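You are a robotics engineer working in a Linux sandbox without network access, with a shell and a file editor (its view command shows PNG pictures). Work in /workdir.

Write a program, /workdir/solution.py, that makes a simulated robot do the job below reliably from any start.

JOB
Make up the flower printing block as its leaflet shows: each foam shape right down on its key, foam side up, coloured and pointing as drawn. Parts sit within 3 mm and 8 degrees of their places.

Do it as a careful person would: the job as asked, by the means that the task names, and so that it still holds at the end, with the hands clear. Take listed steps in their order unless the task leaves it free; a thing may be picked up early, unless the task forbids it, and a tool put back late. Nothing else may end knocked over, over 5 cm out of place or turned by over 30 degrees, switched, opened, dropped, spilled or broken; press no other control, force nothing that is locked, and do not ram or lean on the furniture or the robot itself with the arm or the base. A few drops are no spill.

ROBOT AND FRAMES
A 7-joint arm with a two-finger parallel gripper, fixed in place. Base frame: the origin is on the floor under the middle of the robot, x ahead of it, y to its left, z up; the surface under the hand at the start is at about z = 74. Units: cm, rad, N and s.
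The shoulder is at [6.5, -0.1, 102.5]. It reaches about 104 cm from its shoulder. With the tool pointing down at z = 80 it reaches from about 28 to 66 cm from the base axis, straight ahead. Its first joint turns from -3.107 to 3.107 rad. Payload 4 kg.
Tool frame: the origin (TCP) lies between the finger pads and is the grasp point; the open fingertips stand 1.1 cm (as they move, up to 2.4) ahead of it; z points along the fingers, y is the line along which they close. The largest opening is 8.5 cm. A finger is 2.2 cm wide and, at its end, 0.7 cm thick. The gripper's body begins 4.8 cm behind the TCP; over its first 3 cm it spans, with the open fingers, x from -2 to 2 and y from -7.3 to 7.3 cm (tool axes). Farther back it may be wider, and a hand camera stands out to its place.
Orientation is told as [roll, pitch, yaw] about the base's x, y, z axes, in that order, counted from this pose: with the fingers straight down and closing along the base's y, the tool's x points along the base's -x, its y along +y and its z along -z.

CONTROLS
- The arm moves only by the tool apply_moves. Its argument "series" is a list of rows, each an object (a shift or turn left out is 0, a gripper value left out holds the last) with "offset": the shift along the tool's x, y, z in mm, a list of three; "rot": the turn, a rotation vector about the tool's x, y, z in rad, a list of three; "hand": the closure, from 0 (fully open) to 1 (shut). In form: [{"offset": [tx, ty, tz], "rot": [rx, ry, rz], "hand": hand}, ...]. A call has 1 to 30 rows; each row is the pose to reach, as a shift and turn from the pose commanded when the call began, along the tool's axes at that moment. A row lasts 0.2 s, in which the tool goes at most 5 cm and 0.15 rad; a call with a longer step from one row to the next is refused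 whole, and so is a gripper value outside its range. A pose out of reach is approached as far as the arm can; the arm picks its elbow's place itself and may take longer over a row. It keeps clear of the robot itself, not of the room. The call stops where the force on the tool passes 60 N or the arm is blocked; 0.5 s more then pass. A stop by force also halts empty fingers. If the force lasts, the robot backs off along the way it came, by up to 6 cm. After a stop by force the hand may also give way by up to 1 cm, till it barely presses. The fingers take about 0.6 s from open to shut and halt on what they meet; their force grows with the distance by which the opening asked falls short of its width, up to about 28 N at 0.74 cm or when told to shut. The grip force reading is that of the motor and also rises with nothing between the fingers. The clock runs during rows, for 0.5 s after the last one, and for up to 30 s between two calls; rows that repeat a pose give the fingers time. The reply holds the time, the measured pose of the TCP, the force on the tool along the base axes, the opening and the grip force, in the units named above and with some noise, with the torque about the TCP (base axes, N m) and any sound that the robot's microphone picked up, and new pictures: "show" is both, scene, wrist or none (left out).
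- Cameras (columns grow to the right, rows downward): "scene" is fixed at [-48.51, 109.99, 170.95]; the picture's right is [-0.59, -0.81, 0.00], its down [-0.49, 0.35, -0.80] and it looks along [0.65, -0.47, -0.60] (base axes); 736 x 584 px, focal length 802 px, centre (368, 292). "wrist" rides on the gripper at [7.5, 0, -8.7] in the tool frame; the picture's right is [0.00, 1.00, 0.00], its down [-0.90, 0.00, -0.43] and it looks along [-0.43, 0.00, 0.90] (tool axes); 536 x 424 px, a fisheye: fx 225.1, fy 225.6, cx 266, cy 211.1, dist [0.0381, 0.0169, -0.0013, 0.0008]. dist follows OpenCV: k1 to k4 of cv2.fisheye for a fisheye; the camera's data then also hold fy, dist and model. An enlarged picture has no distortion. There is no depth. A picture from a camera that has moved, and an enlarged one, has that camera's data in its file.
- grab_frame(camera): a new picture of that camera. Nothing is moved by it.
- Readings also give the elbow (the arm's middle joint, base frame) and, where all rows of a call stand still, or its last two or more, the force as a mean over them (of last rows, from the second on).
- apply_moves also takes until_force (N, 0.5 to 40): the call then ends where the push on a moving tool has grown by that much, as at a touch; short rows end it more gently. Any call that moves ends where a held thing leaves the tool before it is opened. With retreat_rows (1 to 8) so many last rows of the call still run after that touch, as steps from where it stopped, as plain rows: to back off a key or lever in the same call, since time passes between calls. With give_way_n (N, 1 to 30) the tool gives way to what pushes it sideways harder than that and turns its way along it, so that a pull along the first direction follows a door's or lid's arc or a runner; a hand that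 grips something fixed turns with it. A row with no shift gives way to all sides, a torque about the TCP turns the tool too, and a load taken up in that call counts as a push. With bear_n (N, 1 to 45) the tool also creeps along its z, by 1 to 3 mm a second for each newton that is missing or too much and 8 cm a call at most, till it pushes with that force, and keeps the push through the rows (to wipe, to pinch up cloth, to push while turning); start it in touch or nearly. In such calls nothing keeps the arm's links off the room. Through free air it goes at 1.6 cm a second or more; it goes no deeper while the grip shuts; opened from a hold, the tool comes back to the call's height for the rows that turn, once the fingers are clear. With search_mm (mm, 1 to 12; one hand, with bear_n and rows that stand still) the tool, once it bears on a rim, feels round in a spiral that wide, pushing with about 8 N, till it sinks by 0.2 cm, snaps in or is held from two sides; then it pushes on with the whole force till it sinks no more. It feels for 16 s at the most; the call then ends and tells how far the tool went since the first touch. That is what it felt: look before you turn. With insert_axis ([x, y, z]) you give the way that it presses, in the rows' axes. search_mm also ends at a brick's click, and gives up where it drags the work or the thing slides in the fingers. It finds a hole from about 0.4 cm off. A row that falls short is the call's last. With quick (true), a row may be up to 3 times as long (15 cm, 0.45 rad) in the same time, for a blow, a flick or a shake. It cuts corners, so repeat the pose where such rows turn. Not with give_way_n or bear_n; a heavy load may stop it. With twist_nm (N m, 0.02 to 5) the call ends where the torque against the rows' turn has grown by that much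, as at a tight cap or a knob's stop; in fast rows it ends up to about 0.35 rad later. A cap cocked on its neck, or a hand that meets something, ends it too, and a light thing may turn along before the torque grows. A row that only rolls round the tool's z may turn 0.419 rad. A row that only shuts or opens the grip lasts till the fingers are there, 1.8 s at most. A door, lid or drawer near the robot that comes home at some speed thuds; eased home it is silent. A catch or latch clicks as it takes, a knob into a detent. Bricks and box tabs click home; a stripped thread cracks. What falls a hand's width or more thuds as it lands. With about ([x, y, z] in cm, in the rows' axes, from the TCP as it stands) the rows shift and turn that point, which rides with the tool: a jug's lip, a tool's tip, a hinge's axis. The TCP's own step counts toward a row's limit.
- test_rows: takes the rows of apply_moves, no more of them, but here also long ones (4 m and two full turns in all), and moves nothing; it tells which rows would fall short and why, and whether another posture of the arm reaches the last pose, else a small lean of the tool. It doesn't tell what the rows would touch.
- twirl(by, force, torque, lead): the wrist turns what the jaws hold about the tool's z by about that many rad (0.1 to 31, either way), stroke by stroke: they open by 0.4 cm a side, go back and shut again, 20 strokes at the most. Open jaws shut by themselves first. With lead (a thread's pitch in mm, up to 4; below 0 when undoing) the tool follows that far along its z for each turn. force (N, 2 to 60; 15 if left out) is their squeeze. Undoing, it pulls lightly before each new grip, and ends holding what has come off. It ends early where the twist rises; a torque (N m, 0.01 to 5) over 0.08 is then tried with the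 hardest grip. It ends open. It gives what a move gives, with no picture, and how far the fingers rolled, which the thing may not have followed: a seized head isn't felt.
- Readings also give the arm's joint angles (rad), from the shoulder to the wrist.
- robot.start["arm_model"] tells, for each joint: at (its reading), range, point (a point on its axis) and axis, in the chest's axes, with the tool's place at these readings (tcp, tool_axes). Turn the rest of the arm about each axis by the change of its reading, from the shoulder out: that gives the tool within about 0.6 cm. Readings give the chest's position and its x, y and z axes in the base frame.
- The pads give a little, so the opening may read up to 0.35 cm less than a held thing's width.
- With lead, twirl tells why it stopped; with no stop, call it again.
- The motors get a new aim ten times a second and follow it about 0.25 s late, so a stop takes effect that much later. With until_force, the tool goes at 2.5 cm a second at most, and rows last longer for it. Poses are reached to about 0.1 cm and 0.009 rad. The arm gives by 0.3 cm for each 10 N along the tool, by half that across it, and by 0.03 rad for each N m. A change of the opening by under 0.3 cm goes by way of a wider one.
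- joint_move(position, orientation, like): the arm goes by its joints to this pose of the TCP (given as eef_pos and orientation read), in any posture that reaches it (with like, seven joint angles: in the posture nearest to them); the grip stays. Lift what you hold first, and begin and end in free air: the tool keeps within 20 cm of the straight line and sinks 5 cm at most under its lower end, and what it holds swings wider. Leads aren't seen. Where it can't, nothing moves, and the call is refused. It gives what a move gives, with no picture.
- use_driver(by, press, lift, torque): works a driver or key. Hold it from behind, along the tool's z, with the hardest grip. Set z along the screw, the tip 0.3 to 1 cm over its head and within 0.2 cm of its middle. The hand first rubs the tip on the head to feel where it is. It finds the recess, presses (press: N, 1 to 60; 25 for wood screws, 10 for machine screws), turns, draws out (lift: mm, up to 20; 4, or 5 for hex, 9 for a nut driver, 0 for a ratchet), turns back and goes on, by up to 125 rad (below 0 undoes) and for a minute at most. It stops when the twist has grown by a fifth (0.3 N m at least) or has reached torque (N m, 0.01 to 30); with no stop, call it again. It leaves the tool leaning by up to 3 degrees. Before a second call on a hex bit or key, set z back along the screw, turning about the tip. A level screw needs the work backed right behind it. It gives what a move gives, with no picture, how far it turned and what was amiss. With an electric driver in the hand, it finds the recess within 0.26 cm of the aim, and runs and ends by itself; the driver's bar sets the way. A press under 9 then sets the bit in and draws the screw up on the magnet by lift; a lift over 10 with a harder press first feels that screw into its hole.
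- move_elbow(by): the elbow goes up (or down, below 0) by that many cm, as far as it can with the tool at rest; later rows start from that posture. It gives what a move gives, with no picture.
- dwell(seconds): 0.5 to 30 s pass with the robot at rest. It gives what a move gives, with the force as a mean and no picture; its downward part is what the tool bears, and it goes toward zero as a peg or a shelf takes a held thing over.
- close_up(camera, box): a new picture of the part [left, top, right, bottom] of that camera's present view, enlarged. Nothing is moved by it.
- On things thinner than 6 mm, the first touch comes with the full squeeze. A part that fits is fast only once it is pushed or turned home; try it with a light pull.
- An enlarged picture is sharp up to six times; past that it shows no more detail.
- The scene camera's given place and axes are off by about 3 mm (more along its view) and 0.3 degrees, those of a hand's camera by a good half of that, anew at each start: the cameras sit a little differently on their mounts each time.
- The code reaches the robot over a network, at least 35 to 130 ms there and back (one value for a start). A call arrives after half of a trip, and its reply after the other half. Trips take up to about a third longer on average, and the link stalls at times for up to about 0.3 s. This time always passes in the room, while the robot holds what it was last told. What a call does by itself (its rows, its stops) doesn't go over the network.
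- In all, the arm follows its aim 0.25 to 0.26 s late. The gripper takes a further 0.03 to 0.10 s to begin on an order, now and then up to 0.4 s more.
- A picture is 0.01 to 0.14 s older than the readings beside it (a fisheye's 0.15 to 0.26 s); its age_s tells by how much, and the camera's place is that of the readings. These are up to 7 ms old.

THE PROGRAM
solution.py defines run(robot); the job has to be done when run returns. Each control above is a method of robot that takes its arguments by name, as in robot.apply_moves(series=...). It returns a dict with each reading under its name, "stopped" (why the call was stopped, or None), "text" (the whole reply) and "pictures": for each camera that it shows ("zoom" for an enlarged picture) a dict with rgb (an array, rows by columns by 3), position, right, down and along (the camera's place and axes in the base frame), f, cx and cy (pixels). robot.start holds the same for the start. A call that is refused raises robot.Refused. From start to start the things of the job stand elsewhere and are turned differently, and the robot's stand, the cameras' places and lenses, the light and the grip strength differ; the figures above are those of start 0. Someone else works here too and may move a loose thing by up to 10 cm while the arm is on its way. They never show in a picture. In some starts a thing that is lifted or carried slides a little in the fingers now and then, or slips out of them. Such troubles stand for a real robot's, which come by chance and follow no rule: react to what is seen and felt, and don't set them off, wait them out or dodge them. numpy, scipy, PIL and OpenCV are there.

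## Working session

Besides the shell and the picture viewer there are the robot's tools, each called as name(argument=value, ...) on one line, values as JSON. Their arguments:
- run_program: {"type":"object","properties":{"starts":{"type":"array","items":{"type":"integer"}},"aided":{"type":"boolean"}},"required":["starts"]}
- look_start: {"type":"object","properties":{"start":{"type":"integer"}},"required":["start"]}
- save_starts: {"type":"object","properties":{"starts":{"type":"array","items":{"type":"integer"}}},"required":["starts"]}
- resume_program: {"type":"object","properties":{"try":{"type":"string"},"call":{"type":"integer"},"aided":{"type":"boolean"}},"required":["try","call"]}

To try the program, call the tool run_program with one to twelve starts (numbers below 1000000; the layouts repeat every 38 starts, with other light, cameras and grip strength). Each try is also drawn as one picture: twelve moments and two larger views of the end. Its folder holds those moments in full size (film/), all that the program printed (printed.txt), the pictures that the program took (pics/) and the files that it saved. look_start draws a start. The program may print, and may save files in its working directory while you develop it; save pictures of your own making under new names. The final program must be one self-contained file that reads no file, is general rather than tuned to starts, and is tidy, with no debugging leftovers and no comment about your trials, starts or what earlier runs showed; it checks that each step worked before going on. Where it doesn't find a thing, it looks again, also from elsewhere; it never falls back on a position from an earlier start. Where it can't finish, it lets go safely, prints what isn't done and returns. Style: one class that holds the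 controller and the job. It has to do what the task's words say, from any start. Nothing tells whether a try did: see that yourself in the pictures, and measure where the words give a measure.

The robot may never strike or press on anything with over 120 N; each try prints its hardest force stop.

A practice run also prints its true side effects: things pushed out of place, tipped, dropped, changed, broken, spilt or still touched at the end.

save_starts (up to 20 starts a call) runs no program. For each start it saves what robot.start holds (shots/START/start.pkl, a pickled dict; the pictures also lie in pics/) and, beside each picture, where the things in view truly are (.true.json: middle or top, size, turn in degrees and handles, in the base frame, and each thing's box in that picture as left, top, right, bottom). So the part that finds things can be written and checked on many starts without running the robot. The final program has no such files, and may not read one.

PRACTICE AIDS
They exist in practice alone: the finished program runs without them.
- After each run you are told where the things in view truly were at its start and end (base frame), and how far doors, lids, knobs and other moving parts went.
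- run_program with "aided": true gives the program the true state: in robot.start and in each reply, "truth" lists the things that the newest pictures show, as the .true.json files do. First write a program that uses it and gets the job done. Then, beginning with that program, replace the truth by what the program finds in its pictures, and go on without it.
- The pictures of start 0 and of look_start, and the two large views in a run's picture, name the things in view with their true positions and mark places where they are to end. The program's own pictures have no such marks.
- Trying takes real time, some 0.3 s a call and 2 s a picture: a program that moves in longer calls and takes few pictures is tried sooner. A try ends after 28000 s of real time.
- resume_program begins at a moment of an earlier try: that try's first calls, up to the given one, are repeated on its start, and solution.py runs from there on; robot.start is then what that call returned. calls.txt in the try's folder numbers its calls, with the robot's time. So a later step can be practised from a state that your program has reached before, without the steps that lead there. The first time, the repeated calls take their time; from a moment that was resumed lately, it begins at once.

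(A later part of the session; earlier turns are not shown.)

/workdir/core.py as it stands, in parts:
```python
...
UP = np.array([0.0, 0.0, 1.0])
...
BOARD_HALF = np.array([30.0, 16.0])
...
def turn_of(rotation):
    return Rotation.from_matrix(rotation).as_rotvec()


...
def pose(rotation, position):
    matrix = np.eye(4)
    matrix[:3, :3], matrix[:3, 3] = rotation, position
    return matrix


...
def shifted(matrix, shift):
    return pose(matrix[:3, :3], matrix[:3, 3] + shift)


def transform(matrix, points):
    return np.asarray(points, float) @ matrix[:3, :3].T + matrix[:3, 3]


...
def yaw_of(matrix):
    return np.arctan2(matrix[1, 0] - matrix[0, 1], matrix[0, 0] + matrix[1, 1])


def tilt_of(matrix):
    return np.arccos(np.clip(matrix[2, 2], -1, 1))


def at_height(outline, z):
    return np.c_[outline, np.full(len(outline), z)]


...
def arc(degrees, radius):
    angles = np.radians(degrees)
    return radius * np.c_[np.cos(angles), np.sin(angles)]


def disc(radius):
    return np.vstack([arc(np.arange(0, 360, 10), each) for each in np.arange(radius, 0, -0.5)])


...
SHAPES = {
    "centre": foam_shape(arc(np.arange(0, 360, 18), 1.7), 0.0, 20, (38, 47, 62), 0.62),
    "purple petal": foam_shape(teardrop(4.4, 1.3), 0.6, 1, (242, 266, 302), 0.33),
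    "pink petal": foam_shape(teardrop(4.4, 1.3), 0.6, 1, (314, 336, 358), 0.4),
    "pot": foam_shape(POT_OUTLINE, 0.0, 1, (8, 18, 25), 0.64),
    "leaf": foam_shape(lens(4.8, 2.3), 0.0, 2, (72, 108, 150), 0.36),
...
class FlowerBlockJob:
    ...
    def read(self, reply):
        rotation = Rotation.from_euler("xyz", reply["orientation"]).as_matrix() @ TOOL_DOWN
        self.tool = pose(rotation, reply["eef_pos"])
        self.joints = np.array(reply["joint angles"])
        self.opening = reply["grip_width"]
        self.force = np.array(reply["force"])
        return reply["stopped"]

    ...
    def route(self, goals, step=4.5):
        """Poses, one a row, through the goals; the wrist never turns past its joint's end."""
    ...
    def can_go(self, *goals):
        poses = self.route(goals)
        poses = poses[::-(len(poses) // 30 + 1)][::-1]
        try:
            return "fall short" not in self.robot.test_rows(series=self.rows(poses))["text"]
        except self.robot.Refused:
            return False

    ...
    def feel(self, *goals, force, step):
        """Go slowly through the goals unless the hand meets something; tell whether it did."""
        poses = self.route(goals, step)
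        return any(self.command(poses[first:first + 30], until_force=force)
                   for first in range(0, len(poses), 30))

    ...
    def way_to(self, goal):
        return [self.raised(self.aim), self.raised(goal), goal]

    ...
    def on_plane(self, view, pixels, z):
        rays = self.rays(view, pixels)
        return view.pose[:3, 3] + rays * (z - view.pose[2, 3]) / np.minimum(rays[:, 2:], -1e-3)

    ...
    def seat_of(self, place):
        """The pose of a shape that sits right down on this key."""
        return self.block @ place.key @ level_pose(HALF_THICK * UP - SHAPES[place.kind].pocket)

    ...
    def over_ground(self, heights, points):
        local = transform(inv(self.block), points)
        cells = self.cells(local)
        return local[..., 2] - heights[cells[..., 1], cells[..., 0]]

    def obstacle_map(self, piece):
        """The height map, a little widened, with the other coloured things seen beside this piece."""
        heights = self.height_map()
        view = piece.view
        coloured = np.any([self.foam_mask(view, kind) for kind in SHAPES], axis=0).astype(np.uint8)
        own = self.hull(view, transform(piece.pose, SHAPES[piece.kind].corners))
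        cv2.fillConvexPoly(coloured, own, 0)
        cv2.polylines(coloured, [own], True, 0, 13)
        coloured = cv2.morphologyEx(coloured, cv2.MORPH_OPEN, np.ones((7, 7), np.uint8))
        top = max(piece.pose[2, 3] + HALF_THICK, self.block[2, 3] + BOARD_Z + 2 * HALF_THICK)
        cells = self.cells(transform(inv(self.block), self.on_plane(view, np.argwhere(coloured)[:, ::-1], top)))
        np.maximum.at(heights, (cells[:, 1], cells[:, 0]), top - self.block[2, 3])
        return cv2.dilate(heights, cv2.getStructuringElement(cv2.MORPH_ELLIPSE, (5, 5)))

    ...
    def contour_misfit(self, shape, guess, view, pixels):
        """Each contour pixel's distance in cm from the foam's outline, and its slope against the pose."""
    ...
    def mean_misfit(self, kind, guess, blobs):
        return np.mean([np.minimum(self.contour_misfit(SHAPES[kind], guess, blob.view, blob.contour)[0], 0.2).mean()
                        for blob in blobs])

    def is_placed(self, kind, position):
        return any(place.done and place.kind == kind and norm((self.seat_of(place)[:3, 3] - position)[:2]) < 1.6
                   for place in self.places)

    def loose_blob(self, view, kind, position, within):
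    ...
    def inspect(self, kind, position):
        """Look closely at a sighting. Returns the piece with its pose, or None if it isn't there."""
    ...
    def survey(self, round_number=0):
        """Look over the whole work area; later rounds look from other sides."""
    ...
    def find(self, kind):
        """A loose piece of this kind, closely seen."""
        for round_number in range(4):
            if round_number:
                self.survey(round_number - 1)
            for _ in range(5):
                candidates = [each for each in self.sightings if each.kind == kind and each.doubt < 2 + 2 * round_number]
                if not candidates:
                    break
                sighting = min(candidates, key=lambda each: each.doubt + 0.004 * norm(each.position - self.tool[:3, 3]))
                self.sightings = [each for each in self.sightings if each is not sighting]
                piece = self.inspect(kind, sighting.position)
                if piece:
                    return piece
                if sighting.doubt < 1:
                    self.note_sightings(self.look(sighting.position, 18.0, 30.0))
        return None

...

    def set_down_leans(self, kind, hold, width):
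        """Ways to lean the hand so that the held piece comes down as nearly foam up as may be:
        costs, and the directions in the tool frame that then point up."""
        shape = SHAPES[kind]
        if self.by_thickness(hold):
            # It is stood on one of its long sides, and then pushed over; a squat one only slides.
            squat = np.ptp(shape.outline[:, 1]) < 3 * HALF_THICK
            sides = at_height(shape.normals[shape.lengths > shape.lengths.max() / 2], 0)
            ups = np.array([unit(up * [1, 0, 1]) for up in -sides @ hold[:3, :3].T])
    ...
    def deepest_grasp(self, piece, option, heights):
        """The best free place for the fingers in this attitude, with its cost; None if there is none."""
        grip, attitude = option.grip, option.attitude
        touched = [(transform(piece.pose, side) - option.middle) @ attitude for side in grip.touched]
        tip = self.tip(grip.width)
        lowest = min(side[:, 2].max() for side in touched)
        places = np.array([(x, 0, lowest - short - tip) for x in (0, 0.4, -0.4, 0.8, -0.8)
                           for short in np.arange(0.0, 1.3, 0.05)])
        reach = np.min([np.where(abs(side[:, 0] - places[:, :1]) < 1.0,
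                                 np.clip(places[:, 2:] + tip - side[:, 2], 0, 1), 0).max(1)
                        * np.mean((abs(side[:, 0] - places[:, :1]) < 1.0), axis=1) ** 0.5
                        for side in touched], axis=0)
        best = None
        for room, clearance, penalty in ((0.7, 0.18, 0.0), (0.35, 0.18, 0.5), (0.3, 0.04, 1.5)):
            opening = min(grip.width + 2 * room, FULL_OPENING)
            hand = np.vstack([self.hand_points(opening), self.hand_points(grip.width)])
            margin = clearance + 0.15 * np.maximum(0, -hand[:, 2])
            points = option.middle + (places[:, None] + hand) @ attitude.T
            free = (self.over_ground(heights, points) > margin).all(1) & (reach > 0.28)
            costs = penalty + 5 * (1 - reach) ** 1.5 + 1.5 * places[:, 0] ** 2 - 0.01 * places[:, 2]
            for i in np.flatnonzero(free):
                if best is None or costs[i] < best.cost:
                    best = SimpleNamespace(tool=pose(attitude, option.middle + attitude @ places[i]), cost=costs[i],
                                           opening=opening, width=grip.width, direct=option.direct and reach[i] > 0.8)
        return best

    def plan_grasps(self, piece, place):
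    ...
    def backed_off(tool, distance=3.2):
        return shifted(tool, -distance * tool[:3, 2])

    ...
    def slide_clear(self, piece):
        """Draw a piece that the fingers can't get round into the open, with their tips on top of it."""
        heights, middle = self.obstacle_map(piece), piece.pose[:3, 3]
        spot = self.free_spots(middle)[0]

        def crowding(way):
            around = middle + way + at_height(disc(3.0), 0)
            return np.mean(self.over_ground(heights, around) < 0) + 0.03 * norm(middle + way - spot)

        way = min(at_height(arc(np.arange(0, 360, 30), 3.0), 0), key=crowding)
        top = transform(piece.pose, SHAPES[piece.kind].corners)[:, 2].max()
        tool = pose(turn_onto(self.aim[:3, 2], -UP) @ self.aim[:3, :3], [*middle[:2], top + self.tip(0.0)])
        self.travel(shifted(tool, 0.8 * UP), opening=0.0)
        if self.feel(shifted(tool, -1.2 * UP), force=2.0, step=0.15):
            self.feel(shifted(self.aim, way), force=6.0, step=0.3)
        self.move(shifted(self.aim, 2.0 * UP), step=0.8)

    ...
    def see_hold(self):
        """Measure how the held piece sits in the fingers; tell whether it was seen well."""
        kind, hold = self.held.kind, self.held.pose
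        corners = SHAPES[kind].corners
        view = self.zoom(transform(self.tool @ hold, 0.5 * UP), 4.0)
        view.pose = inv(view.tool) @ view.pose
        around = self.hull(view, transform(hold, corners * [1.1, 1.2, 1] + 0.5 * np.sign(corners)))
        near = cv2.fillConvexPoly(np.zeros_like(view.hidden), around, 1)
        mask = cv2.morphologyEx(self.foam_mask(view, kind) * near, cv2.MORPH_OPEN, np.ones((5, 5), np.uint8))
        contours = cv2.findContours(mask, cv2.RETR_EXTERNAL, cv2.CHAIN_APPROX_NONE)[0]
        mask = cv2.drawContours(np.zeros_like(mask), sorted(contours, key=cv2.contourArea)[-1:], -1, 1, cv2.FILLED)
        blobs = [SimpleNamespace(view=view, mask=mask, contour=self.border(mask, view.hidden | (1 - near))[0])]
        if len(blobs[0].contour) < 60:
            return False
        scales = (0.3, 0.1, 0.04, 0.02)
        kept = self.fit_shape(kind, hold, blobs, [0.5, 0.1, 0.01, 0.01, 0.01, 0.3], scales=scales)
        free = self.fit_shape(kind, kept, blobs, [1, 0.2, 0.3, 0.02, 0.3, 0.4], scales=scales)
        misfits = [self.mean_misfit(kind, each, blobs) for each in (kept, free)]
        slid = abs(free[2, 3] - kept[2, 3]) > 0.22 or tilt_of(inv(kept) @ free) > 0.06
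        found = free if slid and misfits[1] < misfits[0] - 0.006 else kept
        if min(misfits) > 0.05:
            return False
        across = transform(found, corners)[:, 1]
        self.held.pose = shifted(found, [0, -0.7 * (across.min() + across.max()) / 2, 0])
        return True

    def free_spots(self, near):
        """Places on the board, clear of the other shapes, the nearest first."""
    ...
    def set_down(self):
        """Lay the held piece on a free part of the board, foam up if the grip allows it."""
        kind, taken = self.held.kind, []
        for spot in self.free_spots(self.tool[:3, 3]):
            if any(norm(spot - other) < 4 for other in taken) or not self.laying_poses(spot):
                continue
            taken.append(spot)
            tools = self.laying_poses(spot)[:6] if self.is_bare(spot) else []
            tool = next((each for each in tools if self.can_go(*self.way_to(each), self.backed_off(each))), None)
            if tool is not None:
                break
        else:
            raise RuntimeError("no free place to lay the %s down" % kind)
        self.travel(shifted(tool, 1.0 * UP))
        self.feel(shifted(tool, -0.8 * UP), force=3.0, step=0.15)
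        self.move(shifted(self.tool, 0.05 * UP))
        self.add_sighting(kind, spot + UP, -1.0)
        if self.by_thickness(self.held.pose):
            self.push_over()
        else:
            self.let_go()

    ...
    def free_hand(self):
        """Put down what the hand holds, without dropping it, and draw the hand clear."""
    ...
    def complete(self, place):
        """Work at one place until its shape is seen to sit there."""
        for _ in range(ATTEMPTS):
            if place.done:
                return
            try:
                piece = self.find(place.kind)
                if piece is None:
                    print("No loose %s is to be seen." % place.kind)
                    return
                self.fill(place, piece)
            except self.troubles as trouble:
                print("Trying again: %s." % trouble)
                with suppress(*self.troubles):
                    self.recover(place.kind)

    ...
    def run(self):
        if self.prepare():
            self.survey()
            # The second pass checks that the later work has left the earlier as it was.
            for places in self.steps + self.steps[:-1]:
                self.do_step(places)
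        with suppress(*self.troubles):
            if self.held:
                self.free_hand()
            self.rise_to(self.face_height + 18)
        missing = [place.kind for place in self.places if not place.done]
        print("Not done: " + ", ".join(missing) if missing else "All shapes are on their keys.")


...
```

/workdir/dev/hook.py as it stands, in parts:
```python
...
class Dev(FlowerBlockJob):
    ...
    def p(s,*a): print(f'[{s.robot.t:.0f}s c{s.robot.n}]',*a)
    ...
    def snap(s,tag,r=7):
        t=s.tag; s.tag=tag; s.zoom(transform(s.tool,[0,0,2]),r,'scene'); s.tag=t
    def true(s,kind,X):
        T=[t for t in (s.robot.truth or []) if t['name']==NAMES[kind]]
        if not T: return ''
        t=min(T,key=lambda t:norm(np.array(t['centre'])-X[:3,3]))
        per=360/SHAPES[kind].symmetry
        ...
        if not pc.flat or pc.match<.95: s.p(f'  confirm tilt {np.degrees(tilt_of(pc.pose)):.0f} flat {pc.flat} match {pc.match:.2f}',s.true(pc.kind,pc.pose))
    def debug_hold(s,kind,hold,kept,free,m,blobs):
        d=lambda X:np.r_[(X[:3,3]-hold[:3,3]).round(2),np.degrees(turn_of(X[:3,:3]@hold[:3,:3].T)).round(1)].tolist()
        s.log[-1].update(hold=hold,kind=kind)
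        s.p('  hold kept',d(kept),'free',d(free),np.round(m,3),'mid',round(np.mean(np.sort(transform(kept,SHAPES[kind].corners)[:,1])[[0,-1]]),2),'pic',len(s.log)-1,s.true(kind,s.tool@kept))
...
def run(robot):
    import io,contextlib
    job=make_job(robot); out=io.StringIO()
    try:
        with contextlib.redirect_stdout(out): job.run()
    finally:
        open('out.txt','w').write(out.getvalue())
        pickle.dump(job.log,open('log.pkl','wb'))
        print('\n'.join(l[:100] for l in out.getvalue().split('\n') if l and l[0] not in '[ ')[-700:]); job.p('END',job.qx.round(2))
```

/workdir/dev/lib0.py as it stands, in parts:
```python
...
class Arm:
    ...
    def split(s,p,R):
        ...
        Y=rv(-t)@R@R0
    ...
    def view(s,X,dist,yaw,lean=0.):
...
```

```bash
cd /workdir && python - <<'E'
s=open('/workdir/core.py').read()
def rep(a,b,n=1):
    global s
    assert s.count(a)==n,(s.count(a),a)
    s=s.replace(a,b)
rep('''        cells = self.cells(transform(inv(self.block), self.on_plane(view, np.argwhere(coloured)[:, ::-1], top)))
''','''        others = self.on_plane(view, np.argwhere(coloured)[:, ::-1], top)
        cells = self.cells(transform(inv(self.block), others))
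''')
rep('''        return np.mean([np.minimum(self.contour_misfit(SHAPES[kind], guess, blob.view, blob.contour)[0], 0.2).mean()
                        for blob in blobs])
''','''        misfits = [self.contour_misfit(SHAPES[kind], guess, blob.view, blob.contour)[0] for blob in blobs]
        return np.mean([np.minimum(each, 0.2).mean() for each in misfits])
''')
rep('''        return any(place.done and place.kind == kind and norm((self.seat_of(place)[:3, 3] - position)[:2]) < 1.6
                   for place in self.places)
''','''        return any(norm((self.seat_of(place)[:3, 3] - position)[:2]) < 1.6
                   for place in self.places if place.done and place.kind == kind)
''')
rep('''                candidates = [each for each in self.sightings if each.kind == kind and each.doubt < 2 + 2 * round_number]
                if not candidates:
                    break
                sighting = min(candidates, key=lambda each: each.doubt + 0.004 * norm(each.position - self.tool[:3, 3]))
''','''                likely = [each for each in self.sightings
                          if each.kind == kind and each.doubt < 2 + 2 * round_number]
                if not likely:
                    break
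                here = self.tool[:3, 3]
                sighting = min(likely, key=lambda each: each.doubt + 0.004 * norm(each.position - here))
''')
rep('''                    best = SimpleNamespace(tool=pose(attitude, option.middle + attitude @ places[i]), cost=costs[i],
                                           opening=opening, width=grip.width, direct=option.direct and reach[i] > 0.8)
''','''                    best = SimpleNamespace(
                        tool=pose(attitude, option.middle + attitude @ places[i]), cost=costs[i],
                        opening=opening, width=grip.width, direct=option.direct and reach[i] > 0.8)
''')
rep('''        mask = cv2.drawContours(np.zeros_like(mask), sorted(contours, key=cv2.contourArea)[-1:], -1, 1, cv2.FILLED)
        blobs = [SimpleNamespace(view=view, mask=mask, contour=self.border(mask, view.hidden | (1 - near))[0])]
        if len(blobs[0].contour) < 60:
            return False
''','''        largest = sorted(contours, key=cv2.contourArea)[-1:]
        mask = cv2.drawContours(np.zeros_like(mask), largest, -1, 1, cv2.FILLED)
        border, _ = self.border(mask, view.hidden | (1 - near))
        if len(border) < 60:
            return False
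        blobs = [SimpleNamespace(view=view, mask=mask, contour=border)]
''')
rep('''            tool = next((each for each in tools if self.can_go(*self.way_to(each), self.backed_off(each))), None)
''','''            tool = next((each for each in tools
                         if self.can_go(*self.way_to(each), self.backed_off(each))), None)
''')
rep('''            try:
                piece = self.find(place.kind)
''','''            try:
                if self.held:
                    self.free_hand()
                piece = self.find(place.kind)
''')
open('/workdir/core.py','w').write(s)

s=open('/workdir/dev/hook.py').read()
a=s.index('    def debug_hold'); b=s.index('    def set_down')
s=s[:a]+'''    def see_hold(s):
        h=s.held.pose; r=super().see_hold(); X=s.held.pose
        s.log[-1].update(hold=h,kind=s.held.kind)
        s.p('  hold',r,(X[:3,3]-h[:3,3]).round(2),np.degrees(turn_of(X[:3,:3]@h[:3,:3].T)).round(1),'pic',len(s.log)-1,s.true(s.held.kind,s.tool@X)); return r
    def press_on(s,tool):
        g=super().press_on(tool); s.p(f'  press gap {g:.2f}',(s.tool[:2,3]-tool[:2,3]).round(2),s.force); return g
    def work_in(s,tool):
        g=super().work_in(tool); s.p(f'  SEARCH gap {g:.2f}',(s.tool[:2,3]-tool[:2,3]).round(2),s.force); return g
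    def seat(s,place):
        r=super().seat(place)
        if not r: s.p('  NOT SEATED',place.kind)
        return r
    def fit_shape(s,*a,**k):
        s.lastfit=super().fit_shape(*a,**k); s.lastblobs=a[2]; return s.lastfit
    def is_seated(s,place,views):
        s.lastfit=None; r=super().is_seated(place,views)
        if s.lastfit is None: s.p('  CHECK FAILED unseen',place.kind,'pic',len(s.log)-3)
        else:
            e=inv(s.seat_of(place))@s.lastfit
            s.p('  check' if r else '  CHECK FAILED',place.kind,np.r_[e[:3,3],yaw_of(e),s.mean_misfit(place.kind,s.lastfit,s.lastblobs)].round(3).tolist(),'pic',len(s.log)-3)
        return r
    def is_credible(s,pc):
        s.insp=(round(pc.match,2),round(np.degrees(tilt_of(pc.pose))),transform(inv(s.block),pc.pose[:3,3]).round(1)); return super().is_credible(pc)
    def slide_clear(s,pc):
        s.p('  SLIDE',pc.kind); super().slide_clear(pc)
'''+s[b:]
s=s.replace("print('\\n'.join(l[:100] for l in out.getvalue().split('\\n') if l and l[0] not in '[ ')[-700:])","print('\\n'.join(l[:100] for l in out.getvalue().split('\\n') if l and l[0] not in '[ ')[-500:])")
open('/workdir/dev/hook.py','w').write(s)
E
cat > dev/s6.py <<'E'
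def go(j):
    j.survey()
    for kind in ('leaf','purple petal'):
        pc=j.find(kind); j.slide_clear(pc); j.snap('slid'); j.inspect(kind,pc.pose[:3,3]+.5*UP)
E
python mk.py runs/009_start11 14 dev/s6.py; grep -c debug core.py
```

```text
log entry is call 29
0
```

resume_program(try="009_start11", call=29, aided=true)

```text
start 11: the program ran to its end; ended at 103 s after 50 calls; force stops 0; side effects: none; picture: runs/020_start11/film.png
truly, at the start (base frame, cm): flower centre middle [19.8, 26.0, 74.6], turned -21.0 degrees; pink petal middle [59.5, 26.4, 75.5], turned -122.0 degrees; purple petal middle [2.1, 45.4, 74.6], turned 95.0 degrees; pink petal middle [28.9, 64.8, 75.5], turned 99.0 degrees; purple petal middle [36.4, 21.3, 75.5], turned -56.0 degrees; pink petal middle [20.8, 66.1, 75.5], turned -116.0 degrees; purple petal middle [39.5, 10.0, 74.6], turned 159.0 degrees; flower stem middle [47.9, 16.8, 75.5], turned -47.0 degrees; leaf shape middle [21.8, 42.4, 75.5], turned -118.0 degrees; leaf shape middle [53.5, 21.9, 75.5], turned 20.0 degrees; pot shape middle [44.2, 24.4, 75.5], turned -40.0 degrees; raindrop shape middle [12.8, 49.1, 75.5], turned -18.0 degrees; raindrop shape middle [57.2, 41.7, 74.6], turned 126.0 degrees; printing block middle [35.7, 38.5, 76.0], turned -45.0 degrees; work board middle [35.7, 38.5, 74.8], turned -45.0 degrees
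truly, at the end (base frame, cm): flower centre middle [19.8, 26.0, 74.6], turned -21.0 degrees; pink petal middle [59.5, 26.4, 75.5], turned -122.0 degrees; purple petal middle [2.1, 45.4, 74.6], turned 95.0 degrees; pink petal middle [28.9, 64.8, 75.5], turned 99.0 degrees; purple petal middle [36.4, 21.3, 75.5], turned -56.0 degrees; pink petal middle [20.8, 66.1, 75.5], turned -116.0 degrees; purple petal middle [39.1, 10.1, 74.6], turned 159.0 degrees; flower stem middle [47.9, 16.8, 75.5], turned -47.0 degrees; leaf shape middle [21.8, 42.4, 75.5], turned -118.0 degrees; leaf shape middle [53.6, 22.1, 75.5], turned 24.0 degrees; pot shape middle [44.2, 24.4, 75.5], turned -40.0 degrees; raindrop shape middle [12.8, 49.1, 75.5], turned -18.0 degrees; raindrop shape middle [57.2, 41.7, 74.6], turned 126.0 degrees; printing block middle [35.7, 38.5, 76.0], turned -45.0 degrees; work board middle [35.7, 38.5, 74.8], turned -45.0 degrees; yellow t-shirt middle [62.5, 8.2, 77.2], its own corners (two of the hem, then the upper outer ends) [[58.7, 7.5, 74.1], [60.1, 6.1, 74.3], [70.0, 2.9, 74.1], [53.6, 8.0, 74.6]], the middle of its top edge [68.0, 18.5, 74.4], 21% lying open

[102s c50] END [0.74 0.79 1.02]
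```

```bash
cd /workdir && cut -c1-150 runs/020_start11/out.txt
```

```text
[55s c12] survey () cent [-3, -19] 0.2; cent [34, -7] 2.5; cent [36, -10] 2.9; leaf [24, 1] 0.3; leaf [-12, -7] 0.4; pink [26, 8] 0.3; pink [-24, 14] 
[64s c20] inspect leaf [24.3  0.7 -0.9] tilt 0 flat True match 0.97 pic 6 | err [-0.02 -0.01  0.02] dyaw 0.5 true tilt 0
[64s c20]   SLIDE leaf
[76s c29] inspect leaf [24.3  0.9 -0.9] tilt 0 flat True match 0.96 pic 11 | err [-0.04 -0.05  0.02] dyaw 1.6 true tilt 0
[85s c37] inspect purple petal [ 22.8 -17.6  -1.8] tilt 0 flat True match 0.97 pic 13 | err [ 0.01 -0.    0.02] dyaw 0.4 true tilt 0
[85s c37]   SLIDE purple petal
[102s c50] inspect purple petal [ 22.4 -17.8  -1.9] tilt 0 flat True match 0.96 pic 18 | err [0.01 0.01 0.02] dyaw 0.6 true tilt 0
```

```bash
cd /workdir && python - <<'E'
s=open('/workdir/core.py').read()
a="            self.feel(shifted(self.aim, way), force=6.0, step=0.3)\n"
assert a in s
s=s.replace(a,"            self.command(self.route([shifted(self.aim, way)], step=0.3), bear_n=4)\n")
open('/workdir/core.py','w').write(s)
E
cat > dev/s6.py <<'E'
def go(j):
    cmd=j.command
    def command(poses,*a,**k):
        r=cmd(poses,*a,**k)
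        if k: print(' ',k,r,j.tool[:3,3].round(2),j.force)
        return r
    j.command=command
    for kind,p in (('leaf',[53.5,21.9,76]),('purple petal',[39.5,10,75.2])):
        pc=j.inspect(kind,np.array(p)); j.slide_clear(pc); j.inspect(kind,pc.pose[:3,3]+.5*UP)
E
python mk.py runs/009_start11 14 dev/s6.py
```

```text
log entry is call 29
```

resume_program(try="009_start11", call=29, aided=true)

```text
start 11: the program ran to its end; ended at 77 s after 28 calls; force stops 0; side effects: none; picture: runs/021_start11/film.png
truly, at the start (base frame, cm): flower centre middle [19.8, 26.0, 74.6], turned -21.0 degrees; pink petal middle [59.5, 26.4, 75.5], turned -122.0 degrees; purple petal middle [2.1, 45.4, 74.6], turned 95.0 degrees; pink petal middle [28.9, 64.8, 75.5], turned 99.0 degrees; purple petal middle [36.4, 21.3, 75.5], turned -56.0 degrees; pink petal middle [20.8, 66.1, 75.5], turned -116.0 degrees; purple petal middle [39.5, 10.0, 74.6], turned 159.0 degrees; flower stem middle [47.9, 16.8, 75.5], turned -47.0 degrees; leaf shape middle [21.8, 42.4, 75.5], turned -118.0 degrees; leaf shape middle [53.5, 21.9, 75.5], turned 20.0 degrees; pot shape middle [44.2, 24.4, 75.5], turned -40.0 degrees; raindrop shape middle [12.8, 49.1, 75.5], turned -18.0 degrees; raindrop shape middle [57.2, 41.7, 74.6], turned 126.0 degrees; printing block middle [35.7, 38.5, 76.0], turned -45.0 degrees; work board middle [35.7, 38.5, 74.8], turned -45.0 degrees
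truly, at the end (base frame, cm): flower centre middle [19.8, 26.0, 74.6], turned -21.0 degrees; pink petal middle [59.5, 26.4, 75.5], turned -122.0 degrees; purple petal middle [2.1, 45.4, 74.6], turned 95.0 degrees; pink petal middle [28.9, 64.8, 75.5], turned 99.0 degrees; purple petal middle [36.4, 21.3, 75.5], turned -56.0 degrees; pink petal middle [20.8, 66.1, 75.5], turned -116.0 degrees; purple petal middle [39.6, 7.7, 74.6], turned 159.0 degrees; flower stem middle [47.9, 16.8, 75.5], turned -47.0 degrees; leaf shape middle [21.8, 42.4, 75.5], turned -118.0 degrees; leaf shape middle [51.3, 23.3, 75.5], turned 20.0 degrees; pot shape middle [44.2, 24.4, 75.5], turned -40.0 degrees; raindrop shape middle [12.8, 49.1, 75.5], turned -18.0 degrees; raindrop shape middle [57.2, 41.7, 74.6], turned 126.0 degrees; yellow t-shirt middle [62.5, 8.2, 77.2], its own corners (two of the hem, then the upper outer ends) [[58.7, 7.5, 74.1], [60.1, 6.1, 74.3], [70.0, 2.9, 74.1], [53.6, 8.0, 74.6]], the middle of its top edge [68.0, 18.5, 74.4], 21% lying open; printing block middle [35.7, 38.5, 76.0], turned -45.0 degrees; work board middle [35.7, 38.5, 74.8], turned -45.0 degrees

[77s c28] END [0.7  0.78 0.96]
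```

```bash
cd /workdir && cut -c1-190 runs/021_start11/out.txt
```

```text
[47s c8] inspect leaf [24.3  0.7 -1. ] tilt 0 flat True match 0.97 pic 0 | err [-0.07  0.01  0.02] dyaw -0.4 true tilt 0
[47s c8]   SLIDE leaf
  {'until_force': 2.0} stopped in row 7: the force on the tool changed by as much as was asked; the commanded pose now lies on the row's line, as far along as the tool got [53.31 21.88 78.58
  {'bear_n': 4} None [50.85 23.38 78.56] [ 0.3 -1.2  2.5]
[58s c14] inspect leaf [21.8  0.1 -0.9] tilt 0 flat True match 0.99 pic 4 | err [-0.02 -0.01  0.02] dyaw -0.3 true tilt 0
[66s c22] inspect purple petal [ 22.8 -17.6  -1.9] tilt 0 flat True match 0.97 pic 5 | err [0.02 0.01 0.02] dyaw 0.2 true tilt 0
[66s c22]   SLIDE purple petal
  {'until_force': 2.0} stopped in row 8: the force on the tool changed by as much as was asked; the commanded pose now lies on the row's line, as far along as the tool got [39.54 10.03 77.69
  {'bear_n': 4} None [39.55  7.12 77.67] [0.7 2.4 4.5]
[77s c28] inspect purple petal [ 24.5 -19.2  -1.8] tilt 0 flat True match 0.99 pic 9 | err [-0.03 -0.03  0.02] dyaw 0.4 true tilt 0
```

```bash
cd /workdir && python - <<'E'
s=open('/workdir/core.py').read()
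a=s.index("        heights, middle = self.obstacle_map(piece), piece.pose[:3, 3]"); b=s.index("        top = transform(piece.pose, SHAPES[piece.kind].corners)[:, 2].max()")
s=s[:a]+'''        heights, middle = self.obstacle_map(piece), piece.pose[:3, 3]
        spot = self.free_spots(middle)[0]

        def cost(way):
            crowding = np.mean(self.over_ground(heights, middle + way + at_height(disc(3.0), 0)) < 0)
            before, after = abs(transform(inv(self.block), [middle, middle + way])[:, 1])
            towards_edge = max(0, after - max(before, BOARD_HALF[1] - 1))
            return crowding + towards_edge + 0.03 * norm(middle + way - spot)

        way = min(at_height(arc(np.arange(0, 360, 30), 3.0), 0), key=cost)
'''+s[b:]
open('/workdir/core.py','w').write(s)
E
cat core.py dev/hook.py > solution.py; cp core.py dev/core_v4.py
cat > dev/sum.py <<'E'
import sys,re,glob
for d in sys.argv[1:]:
    L=open(d+'/out.txt').read().split('\n')
    n=lambda k:sum(k in l for l in L)
    print('==',d,'presses',n('press gap'),'search',n('SEARCH'),'setdown',n('set down'),'surveys',n('survey'),'NONE',n('NONE'),'test_rows',n('test_rows'))
    for l in L:
        if re.search(r'FAILED|NOT SEATED|SHORT|UNWIND|SLIDE|no plans|hold False|^[A-Z]',l): print('   ',l[:150])
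E
```

```text
(no output)
```

run_program(starts=[39,40,45,46,51,52], aided=false)

```text
start 39: the program ran to its end; ended at 874 s after 558 calls; force stops 0; side effects: none; picture: runs/022_start39/film.png
truly, at the start (base frame, cm): flower centre middle [35.4, 20.6, 75.2], turned -133.0 degrees; pink petal middle [34.5, 13.2, 75.1], turned -180.0 degrees; purple petal middle [49.4, 45.6, 75.5], turned 47.0 degrees; pink petal middle [35.9, 48.1, 74.6], turned -156.0 degrees; purple petal middle [36.8, -8.9, 75.5], turned 35.0 degrees; pink petal middle [55.9, 45.7, 75.5], turned -179.0 degrees; purple petal middle [68.1, -4.4, 75.5], turned 13.0 degrees; flower stem middle [63.0, -8.0, 75.5], turned -105.0 degrees; leaf shape middle [41.1, 29.5, 75.5], turned 150.0 degrees; leaf shape middle [57.4, -5.6, 75.5], turned -123.0 degrees; pot shape middle [44.0, 0.2, 75.5], turned -90.0 degrees; raindrop shape middle [42.6, 43.3, 75.5], turned -109.0 degrees; raindrop shape middle [70.6, 9.6, 74.8], turned 105.0 degrees; yellow t-shirt middle [50.0, -23.4, 77.2], its own corners (two of the hem, then the upper outer ends) [[46.8, -21.2, 74.1], [46.8, -23.1, 74.3], [51.6, -32.4, 74.1], [43.6, -17.2, 74.6]], the middle of its top edge [61.2, -20.0, 74.4], 21% lying open
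truly, at the end (base frame, cm): flower centre middle [56.5, 16.9, 77.1], turned 91.0 degrees; pink petal middle [56.6, 12.1, 77.1], turned -89.0 degrees; purple petal middle [52.4, 14.5, 77.1], turned -149.0 degrees; pink petal middle [52.3, 19.3, 77.1], turned 150.0 degrees; purple petal middle [56.5, 21.7, 77.1], turned 91.0 degrees; pink petal middle [60.7, 19.3, 77.1], turned 30.0 degrees; purple petal middle [60.7, 14.6, 77.1], turned -29.0 degrees; flower stem middle [47.0, 16.8, 77.1], turned 1.0 degrees; leaf shape middle [46.5, 21.4, 77.1], turned 60.0 degrees; leaf shape middle [46.6, 12.2, 77.1], turned -60.0 degrees; pot shape middle [41.5, 16.8, 77.1], turned -89.0 degrees; raindrop shape middle [62.0, 24.0, 77.1], turned -179.0 degrees; raindrop shape middle [62.2, 10.0, 77.1], turned -179.0 degrees; printing block middle [51.7, 16.9, 76.0], turned -89.0 degrees; work board middle [51.8, 16.8, 74.8], turned -90.0 degrees
All shapes are on their keys.
[874s c558] END [0.87 0.77 1.01]

start 40: the program ran to its end; ended at 849 s after 600 calls; force stops 0; side effects: none; picture: runs/022_start40/film.png
truly, at the start (base frame, cm): flower centre middle [24.6, 59.7, 75.5], turned -56.0 degrees; pink petal middle [58.1, 41.0, 75.5], turned 36.0 degrees; purple petal middle [33.7, 68.4, 75.5], turned -2.0 degrees; pink petal middle [15.8, 40.3, 74.6], turned -70.0 degrees; purple petal middle [28.4, 29.1, 75.1], turned -29.0 degrees; pink petal middle [47.5, 65.2, 74.6], turned 11.0 degrees; purple petal middle [67.5, 43.0, 74.6], turned -84.0 degrees; flower stem middle [33.2, 21.4, 74.6], turned -41.0 degrees; leaf shape middle [17.0, 49.1, 75.5], turned -24.0 degrees; leaf shape middle [61.5, 32.5, 75.5], turned -179.0 degrees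; pot shape middle [47.6, 30.5, 75.5], turned 162.0 degrees; raindrop shape middle [4.4, 51.5, 74.8], turned -18.0 degrees; raindrop shape middle [55.0, 50.5, 75.2], turned -169.0 degrees; yellow t-shirt middle [62.5, 15.3, 77.2], its own corners (two of the hem, then the upper outer ends) [[58.7, 14.5, 74.1], [60.1, 13.2, 74.3], [70.0, 10.0, 74.1], [53.6, 15.1, 74.6]], the middle of its top edge [68.0, 25.5, 74.4], 21% lying open
truly, at the end (base frame, cm): flower centre middle [38.8, 48.8, 77.1], turned -45.0 degrees; pink petal middle [42.3, 45.4, 77.1], turned -45.0 degrees; purple petal middle [43.4, 50.1, 77.1], turned 15.0 degrees; pink petal middle [34.2, 47.5, 77.1], turned -165.0 degrees; purple petal middle [37.6, 44.1, 77.1], turned -104.0 degrees; pink petal middle [40.1, 53.4, 77.1], turned 75.0 degrees; purple petal middle [35.4, 52.1, 77.1], turned 135.0 degrees; flower stem middle [32.1, 42.0, 77.1], turned 45.0 degrees; leaf shape middle [35.1, 38.4, 77.1], turned -14.0 degrees; leaf shape middle [28.6, 44.9, 77.1], turned -74.0 degrees; pot shape middle [28.3, 38.1, 77.1], turned -45.0 degrees; raindrop shape middle [47.8, 47.9, 77.1], turned -134.0 degrees; raindrop shape middle [37.8, 57.7, 77.1], turned -135.0 degrees; printing block middle [35.5, 45.4, 76.0], turned -45.0 degrees; work board middle [35.5, 45.4, 74.8], turned -45.0 degrees
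All shapes are on their keys.
[849s c600] END [1.64 0.88 1.01]

start 45: the program ran to its end; ended at 3550 s after 3028 calls; force stops 0; side effects: none; picture: runs/022_start45/film.png
truly, at the start (base frame, cm): flower centre middle [67.4, -3.7, 74.6], turned 83.0 degrees; pink petal middle [29.7, -9.6, 74.6], turned -110.0 degrees; purple petal middle [44.7, 30.1, 75.5], turned -166.0 degrees; pink petal middle [44.1, 24.1, 75.5], turned 124.0 degrees; purple petal middle [35.6, -13.6, 75.5], turned -11.0 degrees; pink petal middle [29.2, 17.8, 74.6], turned -174.0 degrees; purple petal middle [29.8, 2.7, 74.6], turned -101.0 degrees; flower stem middle [59.7, -26.5, 75.5], turned -87.0 degrees; leaf shape middle [36.0, 18.0, 75.5], turned -105.0 degrees; leaf shape middle [52.9, -25.4, 75.5], turned 144.0 degrees; pot shape middle [49.5, -17.1, 75.5], turned -178.0 degrees; raindrop shape middle [33.7, 35.0, 74.8], turned -36.0 degrees; raindrop shape middle [65.7, -18.5, 74.6], turned -99.0 degrees; yellow t-shirt middle [45.0, -38.4, 77.2], its own corners (two of the hem, then the upper outer ends) [[41.8, -36.2, 74.1], [41.8, -38.1, 74.3], [46.6, -47.4, 74.1], [38.6, -32.2, 74.6]], the middle of its top edge [56.2, -35.0, 74.4], 21% lying open
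truly, at the end (base frame, cm): flower centre middle [52.2, 2.1, 77.1], turned 90.0 degrees; pink petal middle [52.2, -2.7, 77.1], turned -90.0 degrees; purple petal middle [56.3, -0.3, 77.1], turned -29.0 degrees; pink petal middle [56.3, 4.5, 77.1], turned 30.0 degrees; purple petal middle [39.9, -14.9, 75.5], turned -10.0 degrees; pink petal middle [48.0, 4.5, 77.1], turned 150.0 degrees; purple petal middle [52.2, 6.9, 77.1], turned 90.0 degrees; flower stem middle [42.6, 2.1, 77.1], turned 180.0 degrees; leaf shape middle [42.2, -2.5, 77.1], turned -59.0 degrees; leaf shape middle [42.2, 6.7, 77.1], turned -120.0 degrees; pot shape middle [49.8, -14.9, 75.5], turned 180.0 degrees; raindrop shape middle [57.8, -4.9, 77.1], turned -180.0 degrees; raindrop shape middle [57.8, 9.1, 77.1], turned 180.0 degrees; printing block middle [47.4, 2.1, 76.0], turned -90.0 degrees; work board middle [47.3, 2.0, 74.8], turned -90.0 degrees; yellow t-shirt middle [45.0, -38.4, 77.2], its own corners (two of the hem, then the upper outer ends) [[41.8, -36.2, 74.1], [41.8, -38.1, 74.3], [46.6, -47.4, 74.1], [38.6, -32.2, 74.6]], the middle of its top edge [56.2, -35.0, 74.4], 21% lying open
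Not done: purple petal, pot
[3550s c3028] END [1.26 1.01 0.98]

start 46: the program ran to its end; ended at 126 s after 66 calls; force stops 0; side effects: none; picture: runs/022_start46/film.png
truly, at the start (base frame, cm): flower centre middle [9.3, 56.2, 75.5], turned 92.0 degrees; pink petal middle [59.2, 32.0, 75.5], turned 140.0 degrees; purple petal middle [0.3, 49.5, 74.6], turned 162.0 degrees; pink petal middle [6.9, 40.5, 74.6], turned -132.0 degrees; purple petal middle [24.3, 26.2, 75.3], turned 163.0 degrees; pink petal middle [29.6, 64.3, 75.5], turned -112.0 degrees; purple petal middle [27.6, 57.3, 75.5], turned -2.0 degrees; flower stem middle [36.2, 13.1, 74.7], turned -50.0 degrees; leaf shape middle [11.1, 36.4, 74.6], turned -34.0 degrees; leaf shape middle [53.3, 22.1, 75.5], turned 50.0 degrees; pot shape middle [38.4, 29.5, 75.5], turned 133.0 degrees; raindrop shape middle [15.5, 45.7, 75.5], turned 146.0 degrees; raindrop shape middle [57.4, 41.7, 74.6], turned -83.0 degrees; yellow t-shirt middle [59.0, 11.8, 77.2], its own corners (two of the hem, then the upper outer ends) [[55.2, 11.0, 74.1], [56.5, 9.6, 74.3], [66.5, 6.5, 74.1], [50.1, 11.6, 74.6]], the middle of its top edge [64.5, 22.0, 74.4], 21% lying open; printing block middle [32.2, 42.1, 76.0], turned -45.0 degrees; work board middle [32.2, 42.1, 74.8], turned -45.0 degrees
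truly, at the end (base frame, cm): flower centre middle [9.3, 56.2, 75.5], turned 92.0 degrees; pink petal middle [59.2, 32.0, 75.5], turned 140.0 degrees; purple petal middle [0.3, 49.5, 74.6], turned 162.0 degrees; pink petal middle [6.9, 40.5, 74.6], turned -132.0 degrees; purple petal middle [24.3, 26.2, 75.3], turned 163.0 degrees; pink petal middle [29.6, 64.3, 75.5], turned -112.0 degrees; purple petal middle [27.6, 57.3, 75.5], turned -2.0 degrees; flower stem middle [36.2, 13.1, 74.7], turned -50.0 degrees; leaf shape middle [11.1, 36.4, 74.6], turned -34.0 degrees; leaf shape middle [53.3, 22.1, 75.5], turned 50.0 degrees; pot shape middle [38.4, 29.5, 75.5], turned 133.0 degrees; raindrop shape middle [15.5, 45.7, 75.5], turned 146.0 degrees; raindrop shape middle [57.4, 41.7, 74.6], turned -83.0 degrees
Looking again: the camera can't be brought to that place.
Looking again: the camera can't be brought to that place.
Looking again: the camera can't be brought to that place.
Not done: centre, purple petal, purple petal, purple petal, pink petal, pink petal, pink petal, pot,
[126s c66] END [1.4  0.64 0.43]

start 51: the program ran to its end; ended at 841 s after 578 calls; force stops 0; side effects: none; picture: runs/022_start51/film.png
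truly, at the start (base frame, cm): flower centre middle [22.2, 40.6, 74.6], turned 179.0 degrees; pink petal middle [66.5, 42.7, 75.5], turned -81.0 degrees; purple petal middle [15.8, 44.3, 74.6], turned -15.0 degrees; pink petal middle [33.4, 69.0, 75.5], turned 136.0 degrees; purple petal middle [48.0, 15.1, 75.1], turned 77.0 degrees; pink petal middle [14.1, 57.5, 75.5], turned 21.0 degrees; purple petal middle [26.4, 58.3, 75.5], turned -76.0 degrees; flower stem middle [60.7, 46.6, 75.5], turned 101.0 degrees; leaf shape middle [11.9, 51.9, 74.6], turned -39.0 degrees; leaf shape middle [62.5, 34.6, 75.5], turned -88.0 degrees; pot shape middle [48.6, 38.9, 75.5], turned 31.0 degrees; raindrop shape middle [10.7, 64.9, 74.8], turned 61.0 degrees; raindrop shape middle [53.7, 45.8, 75.5], turned 92.0 degrees; orange t-shirt middle [5.7, 75.6, 77.2], its own corners (two of the hem, then the upper outer ends) [[9.5, 76.3, 74.1], [8.2, 77.7, 74.3], [-1.8, 80.9, 74.1], [14.6, 75.8, 74.6]], the middle of its top edge [0.2, 65.3, 74.4], 21% lying open; printing block middle [39.2, 49.1, 76.0], turned -45.0 degrees; work board middle [39.2, 49.1, 74.8], turned -45.0 degrees
truly, at the end (base frame, cm): flower centre middle [43.0, 52.8, 77.1], turned -45.0 degrees; pink petal middle [46.4, 49.4, 77.1], turned -45.0 degrees; purple petal middle [39.6, 56.2, 77.1], turned 136.0 degrees; pink petal middle [44.2, 57.4, 77.1], turned 75.0 degrees; purple petal middle [41.8, 48.2, 77.1], turned -105.0 degrees; pink petal middle [38.4, 51.5, 77.1], turned -165.0 degrees; purple petal middle [47.6, 54.1, 77.1], turned 15.0 degrees; flower stem middle [36.2, 45.9, 77.1], turned -134.0 degrees; leaf shape middle [32.7, 48.9, 77.1], turned -75.0 degrees; leaf shape middle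 [39.3, 42.5, 77.1], turned -15.0 degrees; pot shape middle [32.4, 42.1, 77.1], turned -45.0 degrees; raindrop shape middle [51.9, 51.9, 77.1], turned -134.0 degrees; raindrop shape middle [42.0, 61.7, 77.1], turned -135.0 degrees; printing block middle [39.6, 49.4, 76.0], turned -45.0 degrees; work board middle [39.6, 49.3, 74.8], turned -45.0 degrees
All shapes are on their keys.
[841s c578] END [1.08 0.99 1.1 ]

start 52: the program ran to its end; ended at 3340 s after 2760 calls; force stops 0; side effects: none; picture: runs/022_start52/film.png
truly, at the start (base frame, cm): flower centre middle [59.7, 23.2, 75.5], turned 51.0 degrees; pink petal middle [30.3, -17.2, 75.2], turned 142.0 degrees; purple petal middle [36.0, 14.8, 75.5], turned -32.0 degrees; pink petal middle [30.5, 32.7, 75.2], turned 131.0 degrees; purple petal middle [45.5, -21.6, 75.5], turned 177.0 degrees; pink petal middle [49.1, 22.1, 75.5], turned -140.0 degrees; purple petal middle [37.5, -23.5, 75.5], turned -92.0 degrees; flower stem middle [37.6, -13.9, 75.5], turned 109.0 degrees; leaf shape middle [28.8, 10.3, 74.6], turned 10.0 degrees; leaf shape middle [54.1, -17.7, 75.5], turned 65.0 degrees; pot shape middle [44.3, -10.7, 75.5], turned -14.0 degrees; raindrop shape middle [30.2, 19.8, 74.8], turned 113.0 degrees; raindrop shape middle [60.0, -10.6, 75.5], turned -174.0 degrees; orange t-shirt middle [42.5, 44.4, 77.2], its own corners (two of the hem, then the upper outer ends) [[45.7, 42.3, 74.1], [45.7, 44.2, 74.3], [40.9, 53.5, 74.1], [48.9, 38.3, 74.6]], the middle of its top edge [31.3, 41.0, 74.4], 21% lying open
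truly, at the end (base frame, cm): flower centre middle [52.5, 2.1, 77.1], turned 91.0 degrees; pink petal middle [56.6, 4.5, 77.1], turned 30.0 degrees; purple petal middle [56.7, -0.3, 77.1], turned -30.0 degrees; pink petal middle [48.3, 4.5, 77.1], turned 150.0 degrees; purple petal middle [52.5, 6.8, 77.1], turned 90.0 degrees; pink petal middle [52.5, -2.7, 77.1], turned -89.0 degrees; purple petal middle [48.3, -0.3, 77.1], turned -150.0 degrees; flower stem middle [42.9, 2.0, 77.1], turned -179.0 degrees; leaf shape middle [42.5, 6.7, 77.1], turned 60.0 degrees; leaf shape middle [42.5, -2.5, 77.1], turned 120.0 degrees; pot shape middle [47.8, -15.0, 75.5], turned -40.0 degrees; raindrop shape middle [58.1, -4.9, 77.1], turned 180.0 degrees; raindrop shape middle [58.1, 9.1, 77.1], turned -179.0 degrees; printing block middle [47.7, 2.1, 76.0], turned -90.0 degrees; work board middle [47.6, 2.0, 74.8], turned -90.0 degrees
Trying again: the shape slipped out of the fingers.
Trying again: the shape slipped out of the fingers.
Not done: pot
[3340s c2760] END [1.27 0.87 0.97]
```

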